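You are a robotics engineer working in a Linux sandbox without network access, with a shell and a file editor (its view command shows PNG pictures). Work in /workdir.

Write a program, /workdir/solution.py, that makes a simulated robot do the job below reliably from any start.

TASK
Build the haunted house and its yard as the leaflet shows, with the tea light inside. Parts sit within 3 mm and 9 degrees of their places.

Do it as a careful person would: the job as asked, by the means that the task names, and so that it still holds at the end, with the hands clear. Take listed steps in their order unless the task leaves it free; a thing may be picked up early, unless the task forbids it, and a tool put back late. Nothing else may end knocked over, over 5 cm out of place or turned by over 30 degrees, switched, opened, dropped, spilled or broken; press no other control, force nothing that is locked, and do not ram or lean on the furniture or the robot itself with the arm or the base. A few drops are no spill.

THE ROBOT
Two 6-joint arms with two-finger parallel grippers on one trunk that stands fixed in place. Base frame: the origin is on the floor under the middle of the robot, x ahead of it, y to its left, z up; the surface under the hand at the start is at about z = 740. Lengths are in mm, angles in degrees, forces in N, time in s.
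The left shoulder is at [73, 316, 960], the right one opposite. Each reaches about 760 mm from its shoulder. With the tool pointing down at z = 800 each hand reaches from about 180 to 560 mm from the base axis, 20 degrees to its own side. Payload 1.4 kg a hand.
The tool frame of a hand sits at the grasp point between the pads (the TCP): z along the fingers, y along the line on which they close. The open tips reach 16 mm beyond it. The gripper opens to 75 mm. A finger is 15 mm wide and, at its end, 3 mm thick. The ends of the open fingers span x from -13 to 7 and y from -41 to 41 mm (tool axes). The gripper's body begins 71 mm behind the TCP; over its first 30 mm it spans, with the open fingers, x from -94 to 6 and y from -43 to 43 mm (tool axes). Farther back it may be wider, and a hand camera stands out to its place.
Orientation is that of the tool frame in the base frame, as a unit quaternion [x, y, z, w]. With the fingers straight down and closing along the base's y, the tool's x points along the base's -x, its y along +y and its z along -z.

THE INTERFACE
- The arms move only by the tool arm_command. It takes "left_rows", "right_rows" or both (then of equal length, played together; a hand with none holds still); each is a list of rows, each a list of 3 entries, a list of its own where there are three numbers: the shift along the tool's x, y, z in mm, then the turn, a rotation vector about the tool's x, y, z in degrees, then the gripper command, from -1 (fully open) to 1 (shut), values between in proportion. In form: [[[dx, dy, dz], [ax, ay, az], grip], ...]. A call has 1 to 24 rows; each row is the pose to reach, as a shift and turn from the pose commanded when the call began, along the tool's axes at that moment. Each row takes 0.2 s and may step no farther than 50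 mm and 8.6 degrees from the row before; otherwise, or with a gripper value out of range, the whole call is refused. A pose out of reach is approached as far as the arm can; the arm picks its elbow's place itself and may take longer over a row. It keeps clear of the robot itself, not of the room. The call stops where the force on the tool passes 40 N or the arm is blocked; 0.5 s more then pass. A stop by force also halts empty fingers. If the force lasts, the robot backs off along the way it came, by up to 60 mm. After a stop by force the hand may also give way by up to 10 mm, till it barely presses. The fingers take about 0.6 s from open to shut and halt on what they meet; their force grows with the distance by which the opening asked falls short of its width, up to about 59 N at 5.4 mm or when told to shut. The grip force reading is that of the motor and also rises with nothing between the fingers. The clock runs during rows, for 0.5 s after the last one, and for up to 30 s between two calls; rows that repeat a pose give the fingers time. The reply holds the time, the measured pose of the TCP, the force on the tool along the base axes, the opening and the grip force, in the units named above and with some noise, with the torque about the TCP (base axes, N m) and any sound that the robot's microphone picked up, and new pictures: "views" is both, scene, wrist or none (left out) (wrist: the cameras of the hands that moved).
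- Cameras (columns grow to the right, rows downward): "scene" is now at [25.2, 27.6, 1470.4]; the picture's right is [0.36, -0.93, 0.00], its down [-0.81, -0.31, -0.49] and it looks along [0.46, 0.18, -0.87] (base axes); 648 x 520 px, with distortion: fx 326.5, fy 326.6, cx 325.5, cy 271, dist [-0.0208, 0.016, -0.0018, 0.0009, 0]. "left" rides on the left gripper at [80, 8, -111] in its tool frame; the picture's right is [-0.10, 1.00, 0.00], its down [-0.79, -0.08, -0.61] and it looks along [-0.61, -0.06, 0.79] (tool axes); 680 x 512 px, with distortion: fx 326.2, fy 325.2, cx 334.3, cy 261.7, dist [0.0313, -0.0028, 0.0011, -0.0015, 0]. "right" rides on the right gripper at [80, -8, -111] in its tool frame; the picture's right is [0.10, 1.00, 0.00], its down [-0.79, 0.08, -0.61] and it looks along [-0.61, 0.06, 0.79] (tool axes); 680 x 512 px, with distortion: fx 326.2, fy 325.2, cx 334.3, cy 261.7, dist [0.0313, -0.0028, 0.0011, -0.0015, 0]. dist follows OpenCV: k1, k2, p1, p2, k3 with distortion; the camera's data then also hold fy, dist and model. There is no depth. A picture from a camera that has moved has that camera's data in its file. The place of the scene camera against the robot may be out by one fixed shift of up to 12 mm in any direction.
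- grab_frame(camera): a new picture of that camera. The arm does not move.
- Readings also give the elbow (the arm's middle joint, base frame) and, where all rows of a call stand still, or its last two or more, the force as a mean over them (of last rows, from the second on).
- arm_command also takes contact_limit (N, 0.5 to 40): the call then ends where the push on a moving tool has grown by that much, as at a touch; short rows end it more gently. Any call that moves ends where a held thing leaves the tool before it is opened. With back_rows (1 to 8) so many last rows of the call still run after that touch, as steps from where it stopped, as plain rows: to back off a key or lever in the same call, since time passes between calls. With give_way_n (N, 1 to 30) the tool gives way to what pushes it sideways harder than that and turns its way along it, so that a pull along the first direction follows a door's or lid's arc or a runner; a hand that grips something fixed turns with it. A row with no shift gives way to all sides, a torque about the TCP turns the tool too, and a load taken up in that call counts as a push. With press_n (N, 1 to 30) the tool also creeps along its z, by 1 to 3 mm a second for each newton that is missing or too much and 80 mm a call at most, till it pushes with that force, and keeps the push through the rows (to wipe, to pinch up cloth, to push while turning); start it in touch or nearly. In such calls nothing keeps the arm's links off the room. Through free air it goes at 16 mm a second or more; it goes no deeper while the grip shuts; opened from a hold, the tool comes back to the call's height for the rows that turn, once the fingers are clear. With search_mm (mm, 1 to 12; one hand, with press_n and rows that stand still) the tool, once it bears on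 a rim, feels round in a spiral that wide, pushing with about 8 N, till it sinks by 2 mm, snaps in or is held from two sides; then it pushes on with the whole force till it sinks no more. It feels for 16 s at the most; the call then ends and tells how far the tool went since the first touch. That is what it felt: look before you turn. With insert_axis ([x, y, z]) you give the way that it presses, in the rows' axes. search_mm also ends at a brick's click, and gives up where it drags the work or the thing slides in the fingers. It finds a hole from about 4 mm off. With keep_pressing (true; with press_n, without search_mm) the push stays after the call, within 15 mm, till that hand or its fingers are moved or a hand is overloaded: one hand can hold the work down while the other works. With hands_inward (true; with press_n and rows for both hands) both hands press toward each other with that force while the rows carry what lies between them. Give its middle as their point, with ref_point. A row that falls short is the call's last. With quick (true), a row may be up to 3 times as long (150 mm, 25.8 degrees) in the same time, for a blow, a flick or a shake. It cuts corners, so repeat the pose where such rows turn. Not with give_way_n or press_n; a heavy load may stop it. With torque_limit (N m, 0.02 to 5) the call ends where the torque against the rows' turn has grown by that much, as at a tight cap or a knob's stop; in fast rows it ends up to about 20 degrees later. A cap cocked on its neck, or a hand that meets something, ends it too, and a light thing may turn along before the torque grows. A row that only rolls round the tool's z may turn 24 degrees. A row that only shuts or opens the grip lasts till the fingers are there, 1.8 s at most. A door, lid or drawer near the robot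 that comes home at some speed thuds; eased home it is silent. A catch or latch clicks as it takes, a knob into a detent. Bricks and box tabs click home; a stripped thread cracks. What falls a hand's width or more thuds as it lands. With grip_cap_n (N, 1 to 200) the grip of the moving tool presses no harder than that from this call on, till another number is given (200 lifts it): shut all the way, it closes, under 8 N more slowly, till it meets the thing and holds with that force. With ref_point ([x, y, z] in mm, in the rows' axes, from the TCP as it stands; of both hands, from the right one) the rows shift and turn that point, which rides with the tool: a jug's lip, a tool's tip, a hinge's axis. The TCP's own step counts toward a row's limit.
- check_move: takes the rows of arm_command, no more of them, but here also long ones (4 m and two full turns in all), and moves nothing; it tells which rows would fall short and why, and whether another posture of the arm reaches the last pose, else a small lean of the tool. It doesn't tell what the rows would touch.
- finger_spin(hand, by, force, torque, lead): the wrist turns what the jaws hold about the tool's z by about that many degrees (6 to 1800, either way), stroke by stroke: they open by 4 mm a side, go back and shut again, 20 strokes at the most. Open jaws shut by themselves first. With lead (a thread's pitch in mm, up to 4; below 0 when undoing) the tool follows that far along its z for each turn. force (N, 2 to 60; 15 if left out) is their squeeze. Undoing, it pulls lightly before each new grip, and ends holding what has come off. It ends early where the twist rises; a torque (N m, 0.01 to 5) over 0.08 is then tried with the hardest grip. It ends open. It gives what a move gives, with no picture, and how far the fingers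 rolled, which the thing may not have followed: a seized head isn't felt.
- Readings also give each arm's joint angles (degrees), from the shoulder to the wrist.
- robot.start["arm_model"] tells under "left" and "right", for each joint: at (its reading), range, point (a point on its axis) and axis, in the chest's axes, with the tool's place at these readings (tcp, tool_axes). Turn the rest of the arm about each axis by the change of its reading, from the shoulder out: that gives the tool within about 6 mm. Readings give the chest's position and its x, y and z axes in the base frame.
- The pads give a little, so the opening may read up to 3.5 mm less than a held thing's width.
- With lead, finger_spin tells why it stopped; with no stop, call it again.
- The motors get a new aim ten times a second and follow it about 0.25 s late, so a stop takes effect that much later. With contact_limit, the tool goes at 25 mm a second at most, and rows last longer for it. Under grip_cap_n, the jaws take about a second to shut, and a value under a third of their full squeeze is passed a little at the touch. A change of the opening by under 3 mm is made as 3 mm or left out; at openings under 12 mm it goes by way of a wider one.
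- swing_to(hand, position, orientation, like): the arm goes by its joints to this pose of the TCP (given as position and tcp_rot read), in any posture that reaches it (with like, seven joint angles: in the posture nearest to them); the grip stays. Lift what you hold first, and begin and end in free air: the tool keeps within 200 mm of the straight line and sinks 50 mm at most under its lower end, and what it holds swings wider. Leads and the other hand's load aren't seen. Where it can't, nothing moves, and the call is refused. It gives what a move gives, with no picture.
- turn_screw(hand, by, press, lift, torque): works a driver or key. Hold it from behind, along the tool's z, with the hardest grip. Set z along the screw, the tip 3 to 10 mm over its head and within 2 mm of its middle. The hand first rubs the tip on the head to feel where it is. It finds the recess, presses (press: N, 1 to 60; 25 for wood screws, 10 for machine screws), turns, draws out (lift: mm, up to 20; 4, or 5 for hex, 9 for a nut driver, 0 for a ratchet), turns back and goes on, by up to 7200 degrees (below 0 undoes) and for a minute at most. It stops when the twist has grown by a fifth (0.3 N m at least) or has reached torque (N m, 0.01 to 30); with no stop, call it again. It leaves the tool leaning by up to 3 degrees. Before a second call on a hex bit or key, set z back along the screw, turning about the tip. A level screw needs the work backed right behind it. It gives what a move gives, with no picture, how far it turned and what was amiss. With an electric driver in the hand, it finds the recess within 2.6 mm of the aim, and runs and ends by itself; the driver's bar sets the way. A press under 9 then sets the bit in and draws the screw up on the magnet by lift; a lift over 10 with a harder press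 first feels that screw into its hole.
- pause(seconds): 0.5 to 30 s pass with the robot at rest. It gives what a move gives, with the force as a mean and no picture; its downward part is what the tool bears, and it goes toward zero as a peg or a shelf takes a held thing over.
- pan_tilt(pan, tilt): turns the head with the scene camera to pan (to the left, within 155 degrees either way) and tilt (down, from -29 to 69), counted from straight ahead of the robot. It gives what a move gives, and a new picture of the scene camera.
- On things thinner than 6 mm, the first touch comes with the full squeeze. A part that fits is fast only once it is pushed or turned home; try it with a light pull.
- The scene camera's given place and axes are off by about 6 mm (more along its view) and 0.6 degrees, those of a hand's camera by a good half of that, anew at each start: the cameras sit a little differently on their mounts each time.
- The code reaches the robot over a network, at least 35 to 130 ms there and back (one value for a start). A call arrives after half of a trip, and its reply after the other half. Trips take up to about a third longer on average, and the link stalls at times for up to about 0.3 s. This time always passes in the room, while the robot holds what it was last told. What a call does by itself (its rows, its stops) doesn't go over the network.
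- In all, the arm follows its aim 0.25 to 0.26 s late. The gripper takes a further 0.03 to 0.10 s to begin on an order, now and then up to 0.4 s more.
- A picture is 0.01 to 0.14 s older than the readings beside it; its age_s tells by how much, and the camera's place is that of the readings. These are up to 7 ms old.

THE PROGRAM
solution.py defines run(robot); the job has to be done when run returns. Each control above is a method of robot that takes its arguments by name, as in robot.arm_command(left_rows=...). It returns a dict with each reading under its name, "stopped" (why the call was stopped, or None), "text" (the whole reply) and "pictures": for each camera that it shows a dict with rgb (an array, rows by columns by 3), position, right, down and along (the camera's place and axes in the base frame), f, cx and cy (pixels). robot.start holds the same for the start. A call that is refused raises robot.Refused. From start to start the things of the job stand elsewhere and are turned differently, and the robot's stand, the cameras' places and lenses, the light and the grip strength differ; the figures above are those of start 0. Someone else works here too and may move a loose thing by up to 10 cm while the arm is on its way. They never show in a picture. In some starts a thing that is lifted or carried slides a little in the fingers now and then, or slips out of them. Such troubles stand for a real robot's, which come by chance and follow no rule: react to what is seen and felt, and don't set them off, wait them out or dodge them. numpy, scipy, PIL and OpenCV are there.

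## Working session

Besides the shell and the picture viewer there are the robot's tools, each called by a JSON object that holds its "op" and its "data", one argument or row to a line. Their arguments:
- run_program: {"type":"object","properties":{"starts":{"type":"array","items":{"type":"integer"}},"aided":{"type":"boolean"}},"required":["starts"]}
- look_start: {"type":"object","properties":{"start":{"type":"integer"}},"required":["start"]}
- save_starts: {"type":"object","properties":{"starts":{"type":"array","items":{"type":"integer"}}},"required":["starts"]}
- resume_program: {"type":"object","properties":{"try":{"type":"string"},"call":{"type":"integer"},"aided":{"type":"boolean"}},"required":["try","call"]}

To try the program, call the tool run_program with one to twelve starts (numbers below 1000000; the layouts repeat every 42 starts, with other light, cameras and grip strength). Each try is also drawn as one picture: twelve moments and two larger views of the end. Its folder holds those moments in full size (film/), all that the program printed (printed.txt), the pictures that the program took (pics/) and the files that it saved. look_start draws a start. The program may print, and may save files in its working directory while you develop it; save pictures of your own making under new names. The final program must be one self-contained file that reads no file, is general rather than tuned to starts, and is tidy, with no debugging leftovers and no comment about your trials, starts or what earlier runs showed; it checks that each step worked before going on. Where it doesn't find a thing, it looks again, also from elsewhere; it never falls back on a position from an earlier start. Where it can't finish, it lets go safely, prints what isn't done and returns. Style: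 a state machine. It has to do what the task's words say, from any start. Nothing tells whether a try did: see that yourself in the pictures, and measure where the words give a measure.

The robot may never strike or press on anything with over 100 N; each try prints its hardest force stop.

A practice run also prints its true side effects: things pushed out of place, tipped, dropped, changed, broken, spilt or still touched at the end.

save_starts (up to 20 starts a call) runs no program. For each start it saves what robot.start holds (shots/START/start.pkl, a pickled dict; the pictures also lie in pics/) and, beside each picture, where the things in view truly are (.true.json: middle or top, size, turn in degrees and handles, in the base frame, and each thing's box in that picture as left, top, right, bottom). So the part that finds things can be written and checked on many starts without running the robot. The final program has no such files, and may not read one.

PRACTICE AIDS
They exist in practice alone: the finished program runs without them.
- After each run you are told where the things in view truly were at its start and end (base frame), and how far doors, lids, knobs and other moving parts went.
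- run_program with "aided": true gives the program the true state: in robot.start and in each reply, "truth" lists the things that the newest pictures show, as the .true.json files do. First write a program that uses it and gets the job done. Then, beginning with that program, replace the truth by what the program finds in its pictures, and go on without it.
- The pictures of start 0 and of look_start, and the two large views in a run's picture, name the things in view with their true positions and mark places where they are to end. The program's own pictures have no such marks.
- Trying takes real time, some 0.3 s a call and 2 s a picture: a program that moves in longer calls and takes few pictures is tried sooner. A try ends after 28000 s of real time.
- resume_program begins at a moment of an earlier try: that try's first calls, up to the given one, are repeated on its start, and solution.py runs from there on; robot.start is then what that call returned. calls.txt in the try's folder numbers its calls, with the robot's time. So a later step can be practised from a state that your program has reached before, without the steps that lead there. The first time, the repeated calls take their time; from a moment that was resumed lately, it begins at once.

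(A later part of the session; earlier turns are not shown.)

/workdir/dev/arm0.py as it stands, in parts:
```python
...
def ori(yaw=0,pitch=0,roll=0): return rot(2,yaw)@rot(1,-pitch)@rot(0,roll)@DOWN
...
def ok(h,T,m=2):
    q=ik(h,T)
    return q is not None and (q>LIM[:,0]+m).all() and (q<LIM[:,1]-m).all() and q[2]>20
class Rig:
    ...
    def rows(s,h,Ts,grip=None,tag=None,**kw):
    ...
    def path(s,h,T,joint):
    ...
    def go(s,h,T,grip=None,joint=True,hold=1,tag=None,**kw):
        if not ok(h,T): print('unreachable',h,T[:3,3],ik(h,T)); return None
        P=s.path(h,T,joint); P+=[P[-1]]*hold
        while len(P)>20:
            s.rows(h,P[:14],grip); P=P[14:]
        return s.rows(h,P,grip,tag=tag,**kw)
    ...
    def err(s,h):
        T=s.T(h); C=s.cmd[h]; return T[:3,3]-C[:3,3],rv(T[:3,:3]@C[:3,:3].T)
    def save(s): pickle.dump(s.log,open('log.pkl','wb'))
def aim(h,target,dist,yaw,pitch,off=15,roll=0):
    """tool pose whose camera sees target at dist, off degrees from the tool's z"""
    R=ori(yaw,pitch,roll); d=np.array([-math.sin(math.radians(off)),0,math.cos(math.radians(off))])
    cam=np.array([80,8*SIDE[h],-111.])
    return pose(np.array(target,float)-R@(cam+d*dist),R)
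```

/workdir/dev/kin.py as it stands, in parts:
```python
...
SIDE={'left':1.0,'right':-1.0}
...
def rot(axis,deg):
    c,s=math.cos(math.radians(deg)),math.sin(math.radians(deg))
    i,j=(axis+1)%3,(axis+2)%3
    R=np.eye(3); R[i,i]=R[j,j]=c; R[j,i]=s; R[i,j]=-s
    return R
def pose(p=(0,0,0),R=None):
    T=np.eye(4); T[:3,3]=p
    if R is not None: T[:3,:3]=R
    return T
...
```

{"op": "run_program", "data": {
  "starts": [0,4],
  "aided": true
}}

```text
start 0: the program ran to its end; ended at 19 s after 12 calls; force stops 0; side effects: none; picture: runs/006_start0/film.png
truly, at the start (base frame, mm): yard base middle [504.0, 149.0, 746.0], turned -89.0 degrees; side wall middle [386.0, 512.0, 783.0], turned -90.0 degrees; side wall middle [385.0, 376.0, 783.0], turned -90.0 degrees; window gable middle [545.0, 375.0, 805.0], turned -90.0 degrees; door gable middle [546.0, 511.0, 805.0], turned -90.0 degrees; chimney ridge middle [321.0, 499.0, 775.0], turned -90.0 degrees; bat cutout middle [320.0, 364.0, 765.0], turned -90.0 degrees; forked tree middle [461.0, 503.0, 800.0], turned -90.0 degrees; tall tree middle [460.0, 383.0, 805.0], turned -90.0 degrees; gravestone cutout middle [465.0, -10.0, 768.0], turned -90.0 degrees; gravestone cutout middle [465.0, -145.0, 768.0], turned -90.0 degrees; ghost cutout middle [465.0, -80.0, 777.0], turned -90.0 degrees; yard pumpkin middle [465.0, -213.0, 770.0], turned -90.0 degrees; picket fence middle [535.0, -55.0, 767.0], turned -90.0 degrees; picket fence middle [535.0, -175.0, 767.0], turned -90.0 degrees; roof board middle [310.0, -12.0, 763.0], turned 175.0 degrees
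truly, at the end (base frame, mm): yard base middle [504.0, 149.0, 746.0], turned -89.0 degrees; side wall middle [386.0, 512.0, 783.0], turned -90.0 degrees; window gable middle [545.0, 375.0, 805.0], turned -90.0 degrees; chimney ridge middle [321.0, 499.0, 775.0], turned -90.0 degrees; bat cutout middle [320.0, 364.0, 765.0], turned -90.0 degrees; gravestone cutout middle [465.0, -10.0, 768.0], turned -90.0 degrees; gravestone cutout middle [465.0, -145.0, 768.0], turned -90.0 degrees; ghost cutout middle [465.0, -80.0, 777.0], turned -90.0 degrees; yard pumpkin middle [465.0, -213.0, 770.0], turned -90.0 degrees; picket fence middle [535.0, -55.0, 767.0], turned -90.0 degrees; picket fence middle [535.0, -175.0, 767.0], turned -90.0 degrees; roof board middle [310.0, -12.0, 763.0], turned 175.0 degrees; roof board middle [365.0, -132.0, 763.0], turned -90.0 degrees; battery tea light middle [273.0, -210.0, 765.0], turned 147.0 degrees; house leaflet middle [807.0, 131.0, 873.0], turned -85.0 degrees; figure rack middle [435.0, -115.0, 746.0], turned -90.0 degrees
dict_keys(['stopped', 'text', 'taken', 'truth', 'pictures', 'tag', 'hand'])
[750.23 242.   941.75]
[710.23 242.   876.75]
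[685.67 242.   822.55]
[762.73 117.   941.75]
unreachable left [762.73 117.   941.75] None
[722.73 117.   876.75]
[698.17 117.   822.55]
[774.09  -0.67 941.75]
unreachable left [774.09  -0.67 941.75] None
[734.09  -0.67 876.75]
unreachable left [734.09  -0.67 876.75] None
[709.18  -3.37 822.55]
unreachable left [709.18  -3.37 822.55] None

start 4: the program ran to its end; ended at 33 s after 13 calls; force stops 0; side effects: none; picture: runs/006_start4/film.png
truly, at the start (base frame, mm): yard base middle [425.0, 60.0, 746.0], turned -90.0 degrees; side wall middle [318.0, 399.0, 783.0], turned -88.0 degrees; side wall middle [322.0, 263.0, 783.0], turned -88.0 degrees; window gable middle [481.0, 268.0, 805.0], turned -88.0 degrees; door gable middle [478.0, 404.0, 805.0], turned -88.0 degrees; chimney ridge middle [253.0, 384.0, 775.0], turned -88.0 degrees; bat cutout middle [257.0, 249.0, 765.0], turned -88.0 degrees; forked tree middle [393.0, 393.0, 800.0], turned -88.0 degrees; tall tree middle [396.0, 273.0, 805.0], turned -88.0 degrees; gravestone cutout middle [395.0, -101.0, 768.0], turned -87.0 degrees; gravestone cutout middle [402.0, -236.0, 768.0], turned -87.0 degrees; ghost cutout middle [399.0, -171.0, 777.0], turned -87.0 degrees; yard pumpkin middle [406.0, -304.0, 770.0], turned -87.0 degrees; picket fence middle [467.0, -143.0, 767.0], turned -87.0 degrees; picket fence middle [474.0, -262.0, 767.0], turned -87.0 degrees; roof board middle [242.0, -114.0, 763.0], turned -56.0 degrees
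truly, at the end (base frame, mm): yard base middle [425.0, 60.0, 746.0], turned -90.0 degrees; side wall middle [318.0, 399.0, 783.0], turned -88.0 degrees; side wall middle [322.0, 263.0, 783.0], turned -88.0 degrees; window gable middle [481.0, 268.0, 805.0], turned -88.0 degrees; door gable middle [478.0, 404.0, 805.0], turned -88.0 degrees; chimney ridge middle [253.0, 384.0, 775.0], turned -88.0 degrees; bat cutout middle [257.0, 249.0, 765.0], turned -88.0 degrees; forked tree middle [393.0, 393.0, 800.0], turned -88.0 degrees; tall tree middle [396.0, 273.0, 805.0], turned -88.0 degrees; gravestone cutout middle [395.0, -101.0, 768.0], turned -87.0 degrees; gravestone cutout middle [402.0, -236.0, 768.0], turned -87.0 degrees; ghost cutout middle [399.0, -171.0, 777.0], turned -87.0 degrees; yard pumpkin middle [406.0, -304.0, 770.0], turned -87.0 degrees; picket fence middle [467.0, -143.0, 767.0], turned -87.0 degrees; picket fence middle [474.0, -262.0, 767.0], turned -87.0 degrees; roof board middle [242.0, -114.0, 763.0], turned -56.0 degrees
dict_keys(['stopped', 'text', 'taken', 'truth', 'pictures', 'tag', 'hand'])
unreachable left [427.52  49.31 911.46] [33.91 57.06 35.71 87.23 90.    3.91]
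left [427.52  49.31 911.46] [0.7 0.3 0.5] [0.43 0.24 0.38]
unreachable left [451.4   35.52 907.73] None
left [451.4   35.52 907.73] [0.7 0.3 0.5] [0.43 0.24 0.38]
unreachable left [427.35  52.   930.78] [31.06 54.6  35.85 89.55 90.   31.06]
left [427.35  52.   930.78] [0.7 0.3 0.5] [0.43 0.24 0.38]
left [421.84  49.48 911.46] [-0.34 -0.48  1.74] [-0.47 -0.13  0.41]
left [417.    57.65 930.78] [ 0.4   0.75 -2.78] [0.41 0.41 0.49]
left [431.04  54.25 930.78] [-0.94 -0.45  0.92] [ 0.06 -0.22 -0.45]
left [379.9   76.8  904.42] [ 0.7  -0.1  -1.12] [0.04 0.46 0.45]
left [360.4   88.06 874.09] [ 0.9   0.84 -0.59] [0.18 0.29 0.39]
unreachable left [411.03  26.82 907.73] [ 45.53  56.59  39.9   89.36  98.12 -54.06]
left [411.03  26.82 907.73] [ 0.9   0.84 -0.59] [0.18 0.29 0.39]
left [433.11  58.04 930.78] [-1.31  0.16  1.42] [ 0.06 -0.1  -0.25]
unreachable left [409.59  59.66 988.73] None
left [409.59  59.66 988.73] [-1.31  0.16  1.42] [ 0.06 -0.1  -0.25]
unreachable right [427.52  70.69 911.46] None
right [427.52  70.69 911.46] [-0.1 -0.1  0.2] [0.   0.36 0.  ]
unreachable right [451.4   84.48 907.73] None
right [451.4   84.48 907.73] [-0.1 -0.1  0.2] [0.   0.36 0.  ]
unreachable right [427.35  68.   930.78] None
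right [427.35  68.   930.78] [-0.1 -0.1  0.2] [0.   0.36 0.  ]
unreachable right [421.84  70.52 911.46] None
right [421.84  70.52 911.46] [-0.1 -0.1  0.2] [0.   0.36 0.  ]
unreachable right [417.    62.35 930.78] None
right [417.    62.35 930.78] [-0.1 -0.1  0.2] [0.   0.36 0.  ]
unreachable right [431.04  65.75 930.78] None
right [431.04  65.75 930.78] [-0.1 -0.1  0.2] [0.   0.36 0.  ]
right [379.9   43.2  904.42] [-0.6  -0.2   0.18] [-0.03  0.21 -0.11]
right [360.4   31.94 890.  ] [ 0.6  -0.44 -2.1 ] [-0.23  0.62 -0.12]
unreachable right [411.03  93.18 907.73] None
right [411.03  93.18 907.73] [ 0.6  -0.44 -2.1 ] [-0.23  0.62 -0.12]
unreachable right [433.11  61.96 930.78] None
right [433.11  61.96 930.78] [ 0.6  -0.44 -2.1 ] [-0.23  0.62 -0.12]
unreachable right [409.59  60.34 988.73] None
right [409.59  60.34 988.73] [ 0.6  -0.44 -2.1 ] [-0.23  0.62 -0.12]
```

```bash
cd /workdir; cat > dev/mont.py <<'E'
import pickle, numpy as np, sys
from PIL import Image
def pics(run,tag=None):
    out=[]
    for r in pickle.load(open(f'/workdir/runs/{run}/log.pkl','rb')):
        if tag is None or r.get('tag')==tag:
            for c,p in (r.get('pictures') or {}).items(): out.append((c,p,r))
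    return out
def grid(ims,cols,path='/workdir/tmp/g0.png',scale=1):
    h=max(i.shape[0] for i in ims); w=max(i.shape[1] for i in ims); rows=-(-len(ims)//cols)
    g=np.zeros((rows*h,cols*w,3),np.uint8)
    for k,i in enumerate(ims):
        if i.ndim==2: i=np.dstack([i]*3)
        g[k//cols*h:k//cols*h+i.shape[0],k%cols*w:k%cols*w+i.shape[1]]=i
    im=Image.fromarray(g)
    if scale!=1: im=im.resize((int(im.width*scale),int(im.height*scale)),Image.LANCZOS)
    im.save(path)
E
cd dev; python3 - <<'E'
from mont import *
P=pics('006_start0','leaf'); print(len(P))
grid([p['rgb'][::-1,::-1][212:] for c,p,r in P[1:]],2,scale=1.4)
P=pics('006_start4','base'); print(len(P))
grid([p['rgb'][::-1,::-1] for c,p,r in P[:6]],3,'/workdir/tmp/g1.png',scale=0.9)
E
```

```text
5
8
```

View /workdir/tmp/g0.png

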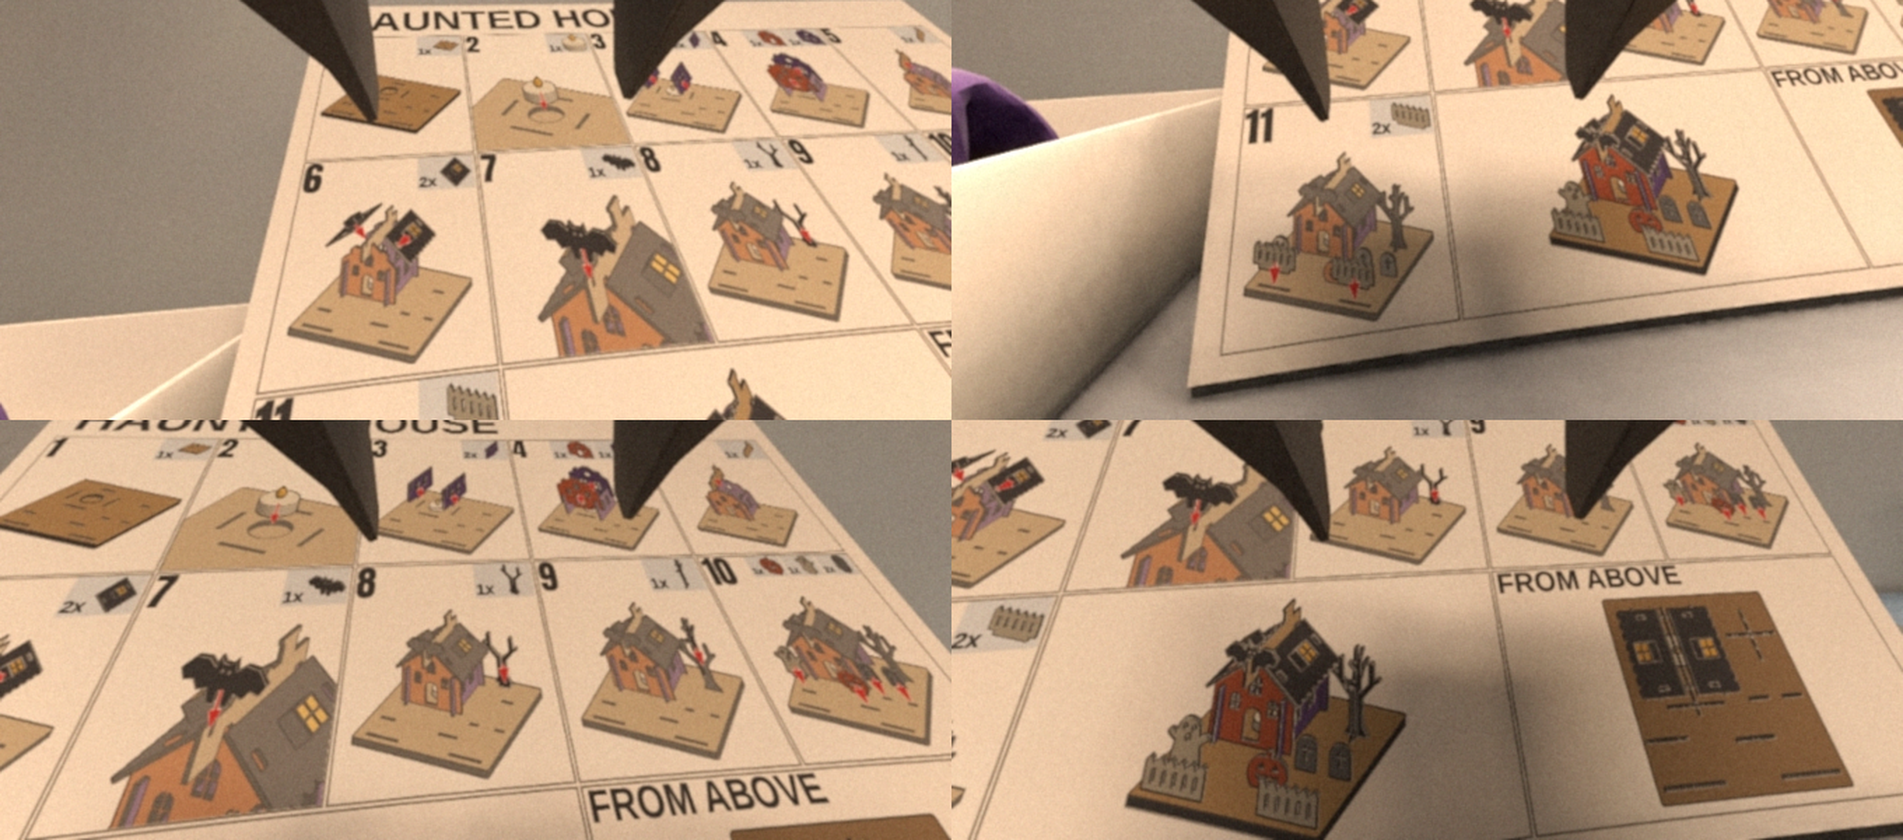

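View /workdir/tmp/g1.png

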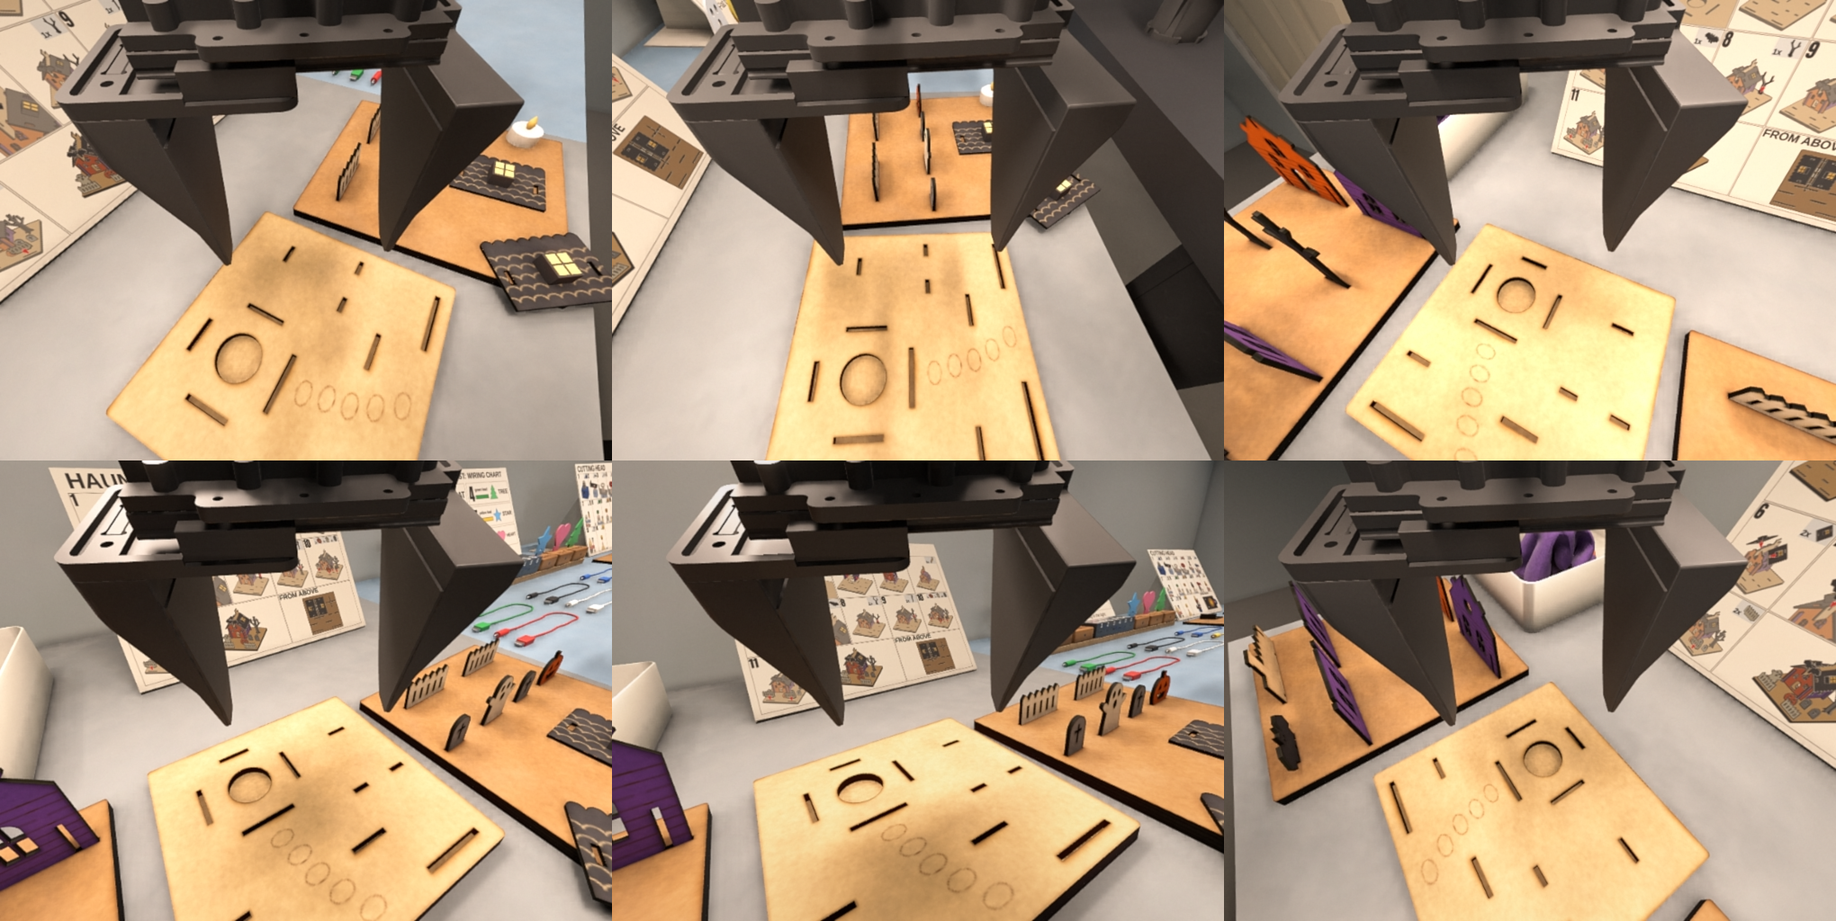

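```bash
cd /workdir/dev; cat > vis0.py <<'E'
import numpy as np, cv2
from kin import *
from scipy.optimize import least_squares
from scipy import ndimage as ndi
inv=np.linalg.inv
np.set_printoptions(precision=2,suppress=True,linewidth=170)
def camT(p):
    R=np.array([p['right'],p['down'],p['along']],float).T
    u,_,v=np.linalg.svd(R); return pose(p['position'],u@v)
def proj(p,Tcw,X):
    """Tcw: object in camera"""
    Y=np.asarray(X,float)@Tcw[:3,:3].T+Tcw[:3,3]
    x,y=Y[...,0]/Y[...,2],Y[...,1]/Y[...,2]
    k1,k2,p1,p2,k3=p['dist']; r=x*x+y*y; d=1+r*(k1+r*(k2+r*k3))
    return np.stack([p['f']*(x*d+2*p1*x*y+p2*(r+2*x*x))+p['cx'],p['fy']*(y*d+p1*(r+2*y*y)+2*p2*x*y)+p['cy']],-1)
def se3(v): return pose(v[:3],Rot.from_rotvec(v[3:],degrees=True).as_matrix())
def log3(T): return np.r_[T[:3,3],Rot.from_matrix(T[:3,:3]).as_rotvec(degrees=True)]
def ortho(p,Tco,x0,x1,y0,y1,res,z=0):
    xs=np.arange(x0,x1+1e-6,res); ys=np.arange(y1,y0-1e-6,-res)
    X,Y=np.meshgrid(xs,ys); uv=proj(p,Tco,np.dstack([X,Y,np.full_like(X,z)])).astype(np.float32)
    return cv2.remap(p['rgb'],uv[...,0],uv[...,1],cv2.INTER_CUBIC)
E
python3 - <<'E'
from vis0 import *; from mont import *
P=pics('006_start4','base')
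B=pose((425,60,752),rot(2,-90))
grid([ortho(p,inv(camT(p))@B,-140,140,-140,140,0.6) for c,p,r in P],4,scale=1)
E
```

```text
(no output)
```

View /workdir/tmp/g0.png

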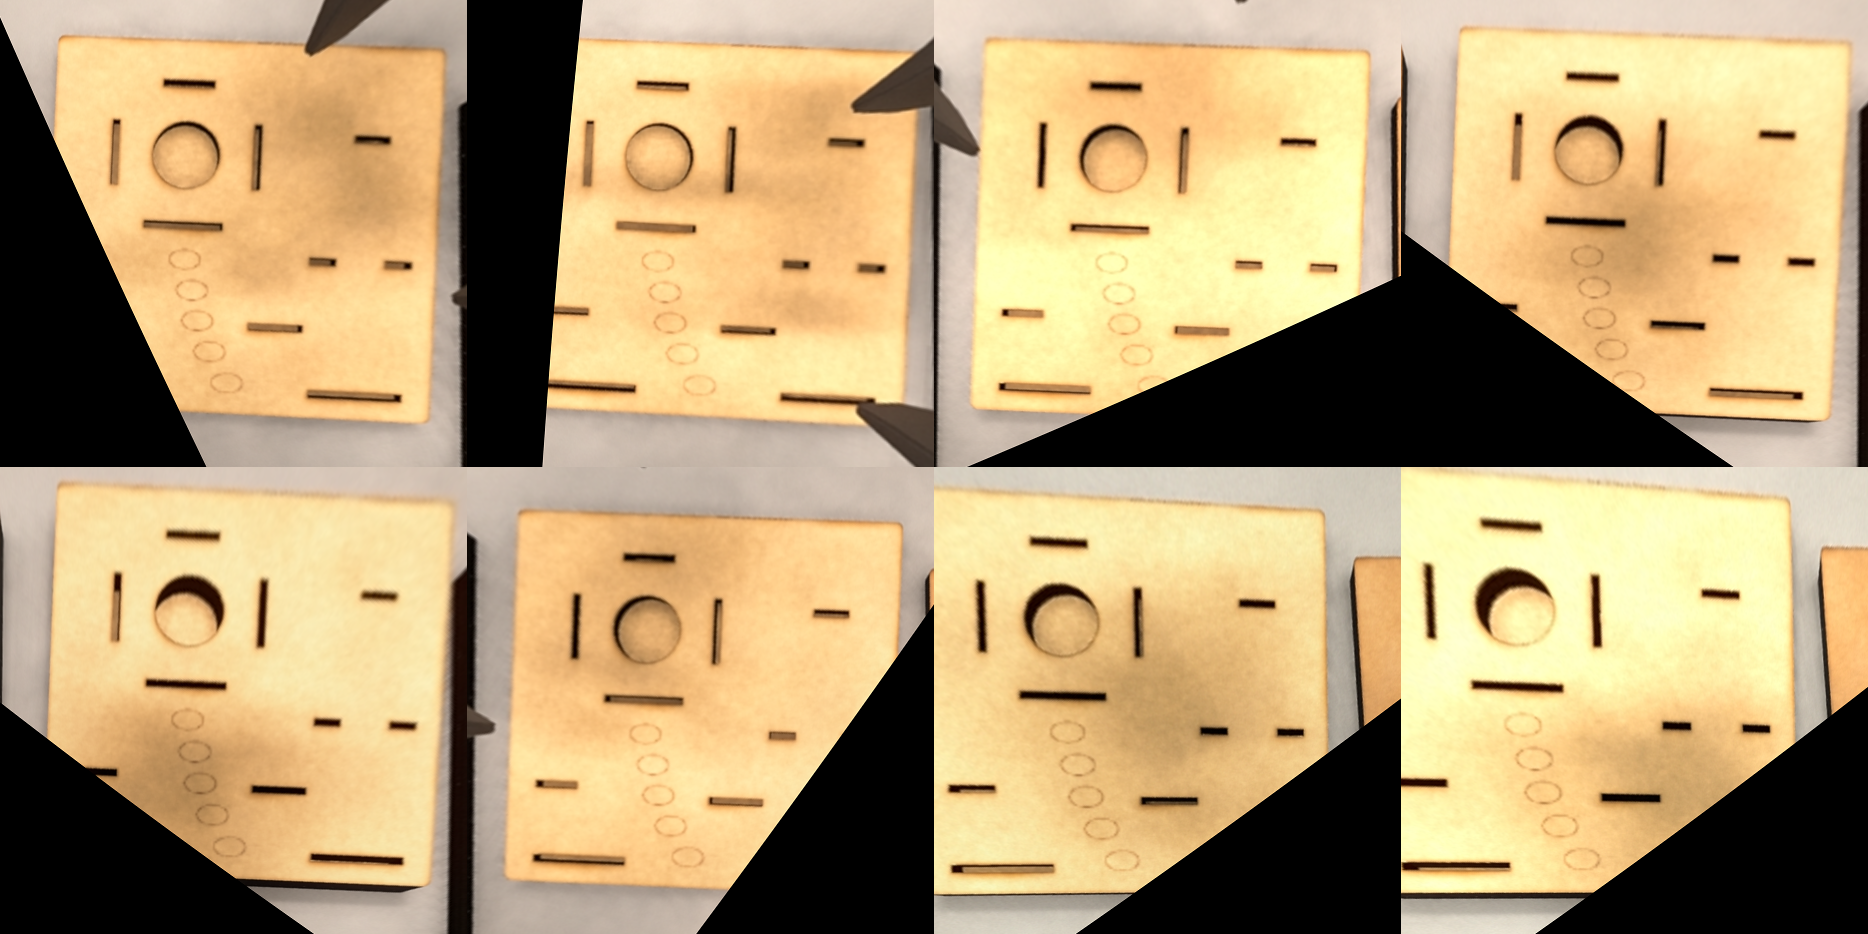

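```bash
cd /workdir/dev; cat >> vis0.py <<'E'
def gray(p): return cv2.GaussianBlur(p['rgb'].astype(np.float32)@np.float32([.45,.45,.1]),(0,0),0.6)
def samp(img,uv):
    return cv2.remap(img,uv[...,0].astype(np.float32),uv[...,1].astype(np.float32),cv2.INTER_CUBIC,borderMode=cv2.BORDER_REPLICATE)
def seg(a,b,step,trim):
    a,b=np.array(a,float),np.array(b,float); L=np.linalg.norm(b-a); n=max(1,int((L-2*trim)/step)+1)
    t=np.linspace(trim,L-trim,n) if n>1 else np.array([L/2]); d=(b-a)/L
    return a+t[:,None]*d,np.tile([d[1],-d[0]],(n,1))
def rect(c,size,step=2.5,trim=1.3,n=None):
    x,y=np.array(size)/2; C=np.array([(-x,-y),(x,-y),(x,y),(-x,y)])+c
    S=[seg(C[i],C[(i+1)%4],step,trim) for i in range(4)]
    return np.vstack([s[0] for s in S]),np.vstack([s[1] for s in S])
def measure(p,img,T,X,N,reach,sign=1):
    """X points, N outward normals (3D); returns edge px, normal px, strength"""
    uv=proj(p,T,X); tang=np.cross(N,[0,0,1.]); t=proj(p,T,X+0.2*tang)-uv; n=np.c_[-t[:,1],t[:,0]]; n/=np.linalg.norm(n,axis=1)[:,None]
    n*=np.sign(((proj(p,T,X+0.2*N)-uv)*n).sum(1))[:,None]
    s=np.arange(-reach-1,reach+1.01,0.25)
    prof=samp(img,uv[:,None]+s[None,:,None]*n[:,None])
    g=(prof[:,4:]-prof[:,:-4]); s=s[2:-2]
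    g=np.linalg.norm(g,axis=2) if g.ndim==3 else g*sign
    k=np.argmax((g*np.exp(-0.5*(s/(reach*.8))**2))[:,1:-1],1)+1; i=np.arange(len(k))
    for _ in range(3):
        k=np.clip(k+(g[i,k+1]>g[i,k])-1*(g[i,k-1]>g[i,k]),1,len(s)-2)
    a,b,c=g[i,k-1],g[i,k],g[i,k+1]; off=s[k]+0.25*np.clip(0.5*(a-c)/np.minimum(a-2*b+c,-1e-6),-1,1)
    h,w=img.shape[:2]; ok=(uv[:,0]>4)&(uv[:,0]<w-5)&(uv[:,1]>4)&(uv[:,1]<h-5)&(b>8)
    return uv+off[:,None]*n,n,b*ok
E
cat > basefit.py <<'E'
from vis0 import *; from mont import *
G0=dict(back=(-35.3,85.2,31,4.8),wl=(-76.9,42.9,4.8,38.5),wr=(6.6,43,4.8,38.5),front=(-35.6,1.4,46.5,4.8),tree=(73.6,55.4,21,4.8),g1=(46.9,-17.5,16,4.8),g2=(91.6,-18.2,16,4.8),pump=(21.1,-57.4,32.5,4.8),fr=(69.3,-96.3,55,4.8),fl=(-69,-96.3,55,4.8),ghost=(-85,-53,24,4.8))
names=list(G0); U=[]
for n in names:
    X,N=rect(G0[n][:2],G0[n][2:]); U.append(((X-G0[n][:2])/G0[n][2:],N))
A=np.linspace(0,2*np.pi,48,endpoint=False); CN=np.c_[np.cos(A),np.sin(A)]
OX,ON=rect((0,0),(228,220),6,8)
def model(g):
    X=[g[4*i:4*i+2]+U[i][0]*g[4*i+2:4*i+4] for i in range(len(names))]+[g[-3:-1]+CN*g[-1]/2]
    X=np.vstack(X); N=np.vstack([u[1] for u in U]+[CN])
    return np.c_[X,0*X[:,0]],np.c_[N,0*X[:,0]]
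g=np.r_[np.array([G0[n] for n in names]).ravel(),-35.6,43,40]
OX3,ON3=np.c_[OX,0*OX[:,0]],np.c_[ON,0*OX[:,0]]
def coarse(p,T):
    o=ortho(p,T,-170,170,-170,170,1.0).astype(np.float32)@np.float32([.45,.45,.1])
    bh=cv2.morphologyEx(o,cv2.MORPH_BLACKHAT,np.ones((11,11),np.uint8)); bh=cv2.GaussianBlur(bh,(0,0),1.5)
    best=(-1,)
    for sc in (0.9,0.95,1,1.05,1.1,1.15):
      for a in np.arange(-7,7.1,1):
        t=np.zeros((231,231),np.float32); R=rot(2,a)[:2,:2]*sc
        for v in G0.values():
            x,y=v[2]/2,v[3]/2; C=(np.array([(-x,-y),(x,-y),(x,y),(-x,y)])+v[:2])@R.T
            cv2.fillPoly(t,[np.int32(np.c_[C[:,0]+115,115-C[:,1]]*16)],1,shift=4)
        m=cv2.matchTemplate(bh,t,cv2.TM_CCOEFF_NORMED); _,v,_,l=cv2.minMaxLoc(m)
        if v>best[0]: best=(v,a,sc,l[0]-55,55-l[1])
    v,a,sc,x,y=best
    X=np.array([(-80,-80,0),(80,-80,0),(80,80,0),(-80,80,0.)]); uv=proj(p,T,X@rot(2,a).T*sc+(x,y,0))
    r=least_squares(lambda d:(proj(p,T@se3(d),X)-uv).ravel(),np.zeros(6))
    return T@se3(r.x)
def fit(p,T,g,reaches=(8,5,3,2)):
    X,N=model(g); img=gray(p)
    for reach in reaches:
        e,n,w=measure(p,img,T,X,N,reach); k=w>15
        r=least_squares(lambda d:((proj(p,T@se3(d),X[k])-e[k])*n[k]).sum(1),np.zeros(6),loss='cauchy',f_scale=reach/5)
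        T=T@se3(r.x)
    return T,np.median(abs(r.fun)),k.sum()
if __name__=='__main__':
    P=[p for c,p,r in pics('006_start4','base')]; B=pose((425,60,752),rot(2,-90))
    Ts=[fit(p,coarse(p,inv(camT(p))@B),g)[0] for p in P]
    for it in range(3):
        X,N=model(g); M=[measure(p,gray(p),T,X,N,2.5) for p,T in zip(P,Ts)]
        MO=[measure(p,cv2.GaussianBlur(p['rgb'].astype(np.float32),(0,0),.6),T,OX3,ON3,4 if it==0 else 2) for p,T in zip(P,Ts)]
        def res(v):
            X,_=model(v[:len(g)]); out=[]
            for i,(p,T) in enumerate(zip(P,Ts)):
                T=T@se3(v[len(g)+6*i:][:6])
                for (e,n,w),Y in ((M[i],X),(MO[i],OX3)):
                    k=w>15; out.append(((proj(p,T,Y[k])-e[k])*n[k]).sum(1))
            return np.concatenate(out)
        r=least_squares(res,np.r_[g,np.zeros(6*len(P))],loss='cauchy',f_scale=.4,max_nfev=15)
        Ts=[T@se3(r.x[len(g)+6*i:][:6]) for i,T in enumerate(Ts)]; g=r.x[:len(g)]
        print(np.median(abs(r.fun)))
    for i,n in enumerate(names): print(n,g[4*i:4*i+4])
    print(g[-3:]); np.save('basegeo.npy',g)
    for p,T in zip(P,Ts):
        C=B@inv(T); E=camT(p); print(C[:3,3]-E[:3,3],log3(C@inv(E))[3:])
E
python3 basefit.py
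```

```text
0.232313382605483
0.21151813063899758
0.211287747646476
back [-34.77  83.7   30.37   4.25]
wl [-76.88  41.71   4.49  38.51]
wr [ 7.06 41.72  4.89 38.5 ]
front [-34.82  -0.07  46.47   4.54]
tree [73.97 54.83 20.57  4.3 ]
g1 [ 48.21 -17.91  15.55   4.36]
g2 [ 92.15 -17.88  15.33   4.22]
pump [ 22.4  -58.    31.91   4.49]
fr [ 70.72 -96.2   54.79   4.95]
fl [-69.9  -96.21  55.14   5.04]
ghost [-84.98 -52.15  24.71   4.53]
[-34.78  41.09  40.61]
[-4.02 -2.62 -2.48] [0.95 0.38 2.62]
[-5.65  0.89 -2.91] [1.18 0.14 2.83]
[ 4.98 -6.82 -4.65] [1.02 0.71 2.56]
[-1.52 -4.94 -1.1 ] [0.57 1.2  2.76]
[-2.67 -2.99 -2.24] [-0.17  1.21  2.37]
[ 7.15 -3.73 -4.84] [0.86 0.57 2.4 ]
[10.43 -1.46 -3.86] [-3.79  1.45 -0.91]
[11.67 -3.72 -5.37] [-3.66  1.44 -1.14]
```

```bash
cd /workdir/dev
python3 - <<'E'
import json, numpy as np, collections
np.set_printoptions(precision=1,suppress=True,linewidth=170)
LN=['side wall','window gable','door gable','chimney ridge','bat cutout','forked tree','tall tree']
RN=['gravestone cutout','ghost cutout','yard pumpkin','picket fence']
acc=collections.defaultdict(list); sizes=collections.defaultdict(set); names=collections.Counter()
for s in range(42):
    th=[]
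    for c in ('scene','left','right'):
        for t in json.load(open(f'../shots/{s}/pics/000_{c}.true.json'))['things']:
            t.pop('box',None)
            if t not in th: th.append(t)
    for t in th: sizes[t['name']].add(tuple(t['size'])+(t['tilt'],)+tuple(t['foot_top_z'])); names[t['name']]+=1
    for grp in (LN,RN):
        L=[t for t in th if t['name'] in grp]
        c=np.mean([t['centre'][:2] for t in L],0); a=np.radians(np.mean([t['yaw'] for t in L]))
        R=np.array([[np.cos(a),np.sin(a)],[-np.sin(a),np.cos(a)]])
        seen=collections.Counter()
        for t in L:
            acc[t['name'],seen[t['name']]].append(np.r_[R@(np.array(t['centre'][:2])-c),t['yaw']-np.degrees(a)]); seen[t['name']]+=1
for k,v in acc.items(): v=np.array(v); print(k,len(v),v.mean(0),v.min(0),v.max(0))
for k in sizes: print(k,names[k],sizes[k])
E
```

```text
('side wall', 0) 42 [-71.1 -42.6   0. ] [-71.6 -43.3   0. ] [-70.4 -41.7   0. ]
('side wall', 1) 42 [ 64.9 -42.4   0. ] [ 64.4 -43.4   0. ] [ 65.6 -41.5   0. ]
('window gable', 0) 42 [ 64.6 117.6   0. ] [ 63.5 116.5   0. ] [ 65.5 118.2   0. ]
('door gable', 0) 42 [-71.4 117.5   0. ] [-72.6 116.8   0. ] [-70.5 118.3   0. ]
('chimney ridge', 0) 42 [ -57.6 -107.6    0. ] [ -58.7 -108.4    0. ] [ -56.3 -106.7    0. ]
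('bat cutout', 0) 42 [  76.9 -107.5    0. ] [  75.5 -108.5    0. ] [  78.  -106.5    0. ]
('forked tree', 0) 42 [-63.2  32.5   0. ] [-63.7  31.9   0. ] [-62.6  33.5   0. ]
('tall tree', 0) 42 [56.8 32.5  0. ] [56.2 31.8  0. ] [57.4 33.2  0. ]
('gravestone cutout', 0) 42 [-103.   -23.3    0. ] [-103.4  -24.3    0. ] [-102.7  -22.2    0. ]
('gravestone cutout', 1) 42 [ 32.  -23.4   0. ] [ 31.6 -24.1   0. ] [ 32.4 -23.    0. ]
('ghost cutout', 0) 42 [-33.  -23.3   0. ] [-33.4 -23.7   0. ] [-32.6 -22.7   0. ]
('yard pumpkin', 0) 42 [100.  -23.4   0. ] [ 99.4 -24.5   0. ] [100.6 -22.3   0. ]
('picket fence', 0) 42 [-58.   46.7   0. ] [-58.4  46.2   0. ] [-57.2  47.5   0. ]
('picket fence', 1) 42 [62.  46.7  0. ] [61.6 45.8  0. ] [62.8 47.3  0. ]
yard base 42 {(228.0, 220.0, 12.0, 0, 740.0, 752.0)}
side wall 84 {(108.0, 4.0, 78.0, 0, 744.0, 822.0)}
window gable 42 {(108.0, 4.0, 123.0, 0, 744.0, 867.0)}
door gable 42 {(108.0, 4.0, 123.0, 0, 744.0, 867.0)}
chimney ridge 42 {(127.0, 4.0, 63.0, 0, 744.0, 807.0)}
bat cutout 42 {(74.0, 4.0, 42.0, 0, 744.0, 786.0)}
forked tree 42 {(69.0, 4.0, 111.0, 0, 744.0, 855.0)}
tall tree 42 {(64.0, 4.0, 122.0, 0, 744.0, 866.0)}
gravestone cutout 84 {(27.0, 4.0, 48.0, 0, 744.0, 792.0)}
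ghost cutout 42 {(52.0, 4.0, 66.0, 0, 744.0, 810.0)}
yard pumpkin 42 {(50.0, 4.0, 52.0, 0, 744.0, 796.0)}
picket fence 84 {(73.0, 4.0, 47.0, 0, 744.0, 791.0)}
roof board 42 {(74.0, 104.0, 20.0, 1, 752.0, 774.0), (74.0, 104.0, 20.0, 18, 740.0, 784.0), (74.0, 104.0, 20.0, 0, 753.0, 773.0)}
```

```bash
cd /workdir; cat > solution.py <<'E'
import sys; sys.path.insert(0,'/workdir/dev')
from arm0 import *
def grip(w): return 1-2*w/75
GZ={'side wall':62,'window gable':95,'door gable':95,'chimney ridge':33,'bat cutout':30,'forked tree':52,'tall tree':75,'gravestone cutout':36,'ghost cutout':50,'yard pumpkin':36,'picket fence':35}
def run(robot):
    g=Rig(robot)
    th=robot.start['truth']
    g.go('right',pose((300,-300,950),ori(0,10)))
    g.go('left',pose((300,300,950),ori(0,10)))
    for h,o,names in (('left','right',['door gable','window gable','forked tree','tall tree','side wall','chimney ridge','bat cutout']),('right','left',['picket fence','gravestone cutout','ghost cutout','yard pumpkin'])):
        s=SIDE[h]
        g.go(h,pose((300,300*s,950),ori(0,10)))
        for n in names:
            t=[t for t in th if t['name']==n][0]
            c=np.array(t['centre']); c[2]=744+GZ[n]
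            for yaw in (t['yaw']+(0 if s>0 else 180),t['yaw']+(180 if s>0 else 0)):
                T=pose(c,ori(yaw)); U=pose(np.r_[c[:2],915],ori(yaw))
                if ok(h,T) and ok(h,U): break
            else: print('no grasp',n); continue
            g.go(h,U,grip=grip(40),views='wrist',tag='over '+n)
            g.go(h,pose(c+(0,0,25),ori(yaw)),joint=False,hold=2)
            g.go(h,T,joint=False,views='wrist',tag='open '+n,hold=2)
            r=g.rows(h,[T,T],grip=1,views='wrist',tag='shut '+n)
            print(n,yaw,'w',r[h+'_grip_width'],r[h+'_gripper_force'],r[h+'_contact_force'],*g.err(h))
            g.go(h,pose(c+(0,0,25),ori(yaw)),joint=False)
            g.go(h,U,joint=False,views='wrist',tag='up '+n)
            S=pose((380,110*s,930),ori(0,0))
            g.go(h,S)
            mid=S[:3,3]+(0,0,-GZ[n]+t['size'][2]/2)
            for yaw2,pitch in ((90,75),(65,65)):
                g.go(o,aim(o,mid,185,yaw2*s,pitch,16),views='wrist',tag='show '+n)
            g.go(o,pose((330,-160*s,950),ori(60*s,50)))
            g.go(h,U)
            g.go(h,pose(c+(0,0,25),ori(yaw)),joint=False,hold=2)
            r=g.rows(h,[pose(c+(0,0,z),ori(yaw)) for z in (20,15,10,5,0,0)],views='wrist',tag='back '+n)
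            print('   back',r[h+'_contact_force'],*g.err(h))
            g.rows(h,[g.cmd[h]]*2,grip=grip(30))
            g.go(h,U,joint=False)
        g.go(h,pose((300,300*s,950),ori(0,10)),grip=-1)
    g.save()
E
```

```text
(no output)
```

{"op": "run_program", "data": {
  "starts": [4],
  "aided": true
}}

```text
start 4: the program ran to its end; ended at 321 s after 171 calls; force stops 0; side effects: hh side on the floor; picture: runs/007_start4/film.png
truly, at the start (base frame, mm): yard base middle [425.0, 60.0, 746.0], turned -90.0 degrees; side wall middle [318.0, 399.0, 783.0], turned -88.0 degrees; side wall middle [322.0, 263.0, 783.0], turned -88.0 degrees; window gable middle [481.0, 268.0, 805.0], turned -88.0 degrees; door gable middle [478.0, 404.0, 805.0], turned -88.0 degrees; chimney ridge middle [253.0, 384.0, 775.0], turned -88.0 degrees; bat cutout middle [257.0, 249.0, 765.0], turned -88.0 degrees; forked tree middle [393.0, 393.0, 800.0], turned -88.0 degrees; tall tree middle [396.0, 273.0, 805.0], turned -88.0 degrees; gravestone cutout middle [395.0, -101.0, 768.0], turned -87.0 degrees; gravestone cutout middle [402.0, -236.0, 768.0], turned -87.0 degrees; ghost cutout middle [399.0, -171.0, 777.0], turned -87.0 degrees; yard pumpkin middle [406.0, -304.0, 770.0], turned -87.0 degrees; picket fence middle [467.0, -143.0, 767.0], turned -87.0 degrees; picket fence middle [474.0, -262.0, 767.0], turned -87.0 degrees; roof board middle [242.0, -114.0, 763.0], turned -56.0 degrees
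truly, at the end (base frame, mm): yard base middle [424.0, 58.0, 746.0], turned -91.0 degrees; side wall middle [411.0, 144.0, 803.0], turned -10.0 degrees; window gable middle [430.0, 106.0, 754.0], turned 18.0 degrees; door gable middle [454.0, 473.0, 744.0], turned -129.0 degrees; chimney ridge middle [260.0, 470.0, 744.0], turned -49.0 degrees; bat cutout middle [233.0, 226.0, 767.0], turned -88.0 degrees; forked tree middle [355.0, 481.0, 742.0], turned -73.0 degrees; gravestone cutout middle [374.0, -103.0, 755.0], turned -88.0 degrees; gravestone cutout middle [401.0, -236.0, 768.0], turned -87.0 degrees; ghost cutout middle [398.0, -171.0, 777.0], turned -87.0 degrees; yard pumpkin middle [404.0, -304.0, 770.0], turned -87.0 degrees; picket fence middle [467.0, -139.0, 768.0], turned -88.0 degrees; picket fence middle [472.0, -263.0, 767.0], turned -87.0 degrees; roof board middle [242.0, -113.0, 763.0], turned -56.0 degrees; roof board middle [301.0, -228.0, 763.0], turned -87.0 degrees; battery tea light middle [281.0, -325.0, 771.0], turned 162.0 degrees
door gable -88.0 w 3.1 54.9 [2.0, 0.8, 0.9] [ 0.9 -0.1  1.5] [ 0.   -0.16 -1.35]
   back [3.1, -0.7, 5.5] [ 0.7 -0.3 10. ] [ 0.24 -0.08  0.11]
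window gable -88.0 w 0.0 41.7 [1.2, 0.1, 0.6] [ 1.5 -0.9  3.4] [-0.08 -0.24 -0.06]
   back [4.1, -1.8, 0.6] [0.9 0.1 3.8] [ 0.09 -0.4   0.11]
forked tree -88.0 w 2.5 54.9 [-1.5, 0.2, 0.5] [3.5 0.3 2.2] [ 0.41 -0.4  -0.87]
   back [0.4, -0.8, 6.6] [ 2.   0.3 10.8] [ 0.25 -0.4  -0.06]
tall tree -88.0 w 0.0 39.2 [0.3, 0.3, 0.8] [ 1.  -1.   2.4] [-0.24 -0.41 -0.22]
   back [-0.1, -0.1, 0.8] [ 0.7 -0.8  3. ] [ 0.01 -0.32  0.11]
side wall -88.0 w 3.1 55.8 [0.6, 0.4, 1.7] [-0.4  0.2  1.9] [ 0.24  0.25 -1.6 ]
   back [-1.8, -0.1, 14.0] [ 1.2  0.6 14.1] [ 0.33 -0.32 -0.06]
chimney ridge -88.0 w 3.4 54.7 [-2.0, 1.1, 1.0] [-0.8  0.4 -0.1] [ 0.4   0.41 -1.35]
   back [-2.4, -0.2, 13.5] [1.  0.7 8.5] [ 0.32  0.01 -0.38]
bat cutout -88.0 w 3.4 55.1 [0.2, -1.4, 1.7] [-0.7 -1.5  1.7] [-0.32 -0.01 -0.22]
   back [-5.1, 0.8, 19.8] [-1.1  0.2 13.5] [-0.01  0.32  0.27]
picket fence 93.0 w 3.4 55.2 [-1.0, -0.4, 0.6] [ 0.3 -0.3  2.3] [-0.    0.16  0.49]
   back [-0.1, 0.8, 3.3] [ 0.9  1.1 10.6] [ 0.25 -0.4  -0.25]
gravestone cutout 93.0 w 3.1 54.9 [-0.1, 1.3, 1.4] [-0.9  0.8  2.1] [0.32 0.17 0.08]
   back [1.1, 1.0, 5.5] [ 1.4  0.8 10.2] [ 0.42 -0.39 -0.41]
ghost cutout 93.0 w 3.1 55.6 [0.0, 0.1, 0.2] [0.7 0.3 2.2] [ 0.01 -0.32 -0.  ]
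   back [-0.2, -0.1, 1.2] [0.6 1.4 5.8] [ 0.09 -0.24 -0.  ]
yard pumpkin 93.0 w 3.1 54.9 [-1.5, -0.9, 0.5] [-0.2 -0.3  1.5] [-0.07 -0.25  0.08]
   back [0.2, 0.2, 2.4] [0.5 0.5 3.2] [ 0.08 -0.08  0.08]
```

```bash
cd /workdir/dev; python3 - <<'E'
from mont import *
P=[(c,p,r) for c,p,r in pics('007_start4') if r['tag'].startswith('show')]
print([r['tag'] for c,p,r in P])
grid([p['rgb'][::-1,::-1][190:,170:510] for c,p,r in P[0::2]],4,scale=1.4)
P=[(c,p,r) for c,p,r in pics('007_start4') if r['tag'] in ('over door gable','open door gable','shut door gable','up door gable','up side wall','up ghost cutout')]
grid([p['rgb'][::-1,::-1] for c,p,r in P],3,'/workdir/tmp/g1.png',scale=0.9)
E
```

```text
['show door gable', 'show door gable', 'show window gable', 'show window gable', 'show forked tree', 'show forked tree', 'show tall tree', 'show tall tree', 'show side wall', 'show side wall', 'show chimney ridge', 'show chimney ridge', 'show bat cutout', 'show bat cutout', 'show picket fence', 'show picket fence', 'show gravestone cutout', 'show gravestone cutout', 'show ghost cutout', 'show ghost cutout', 'show yard pumpkin', 'show yard pumpkin']
```

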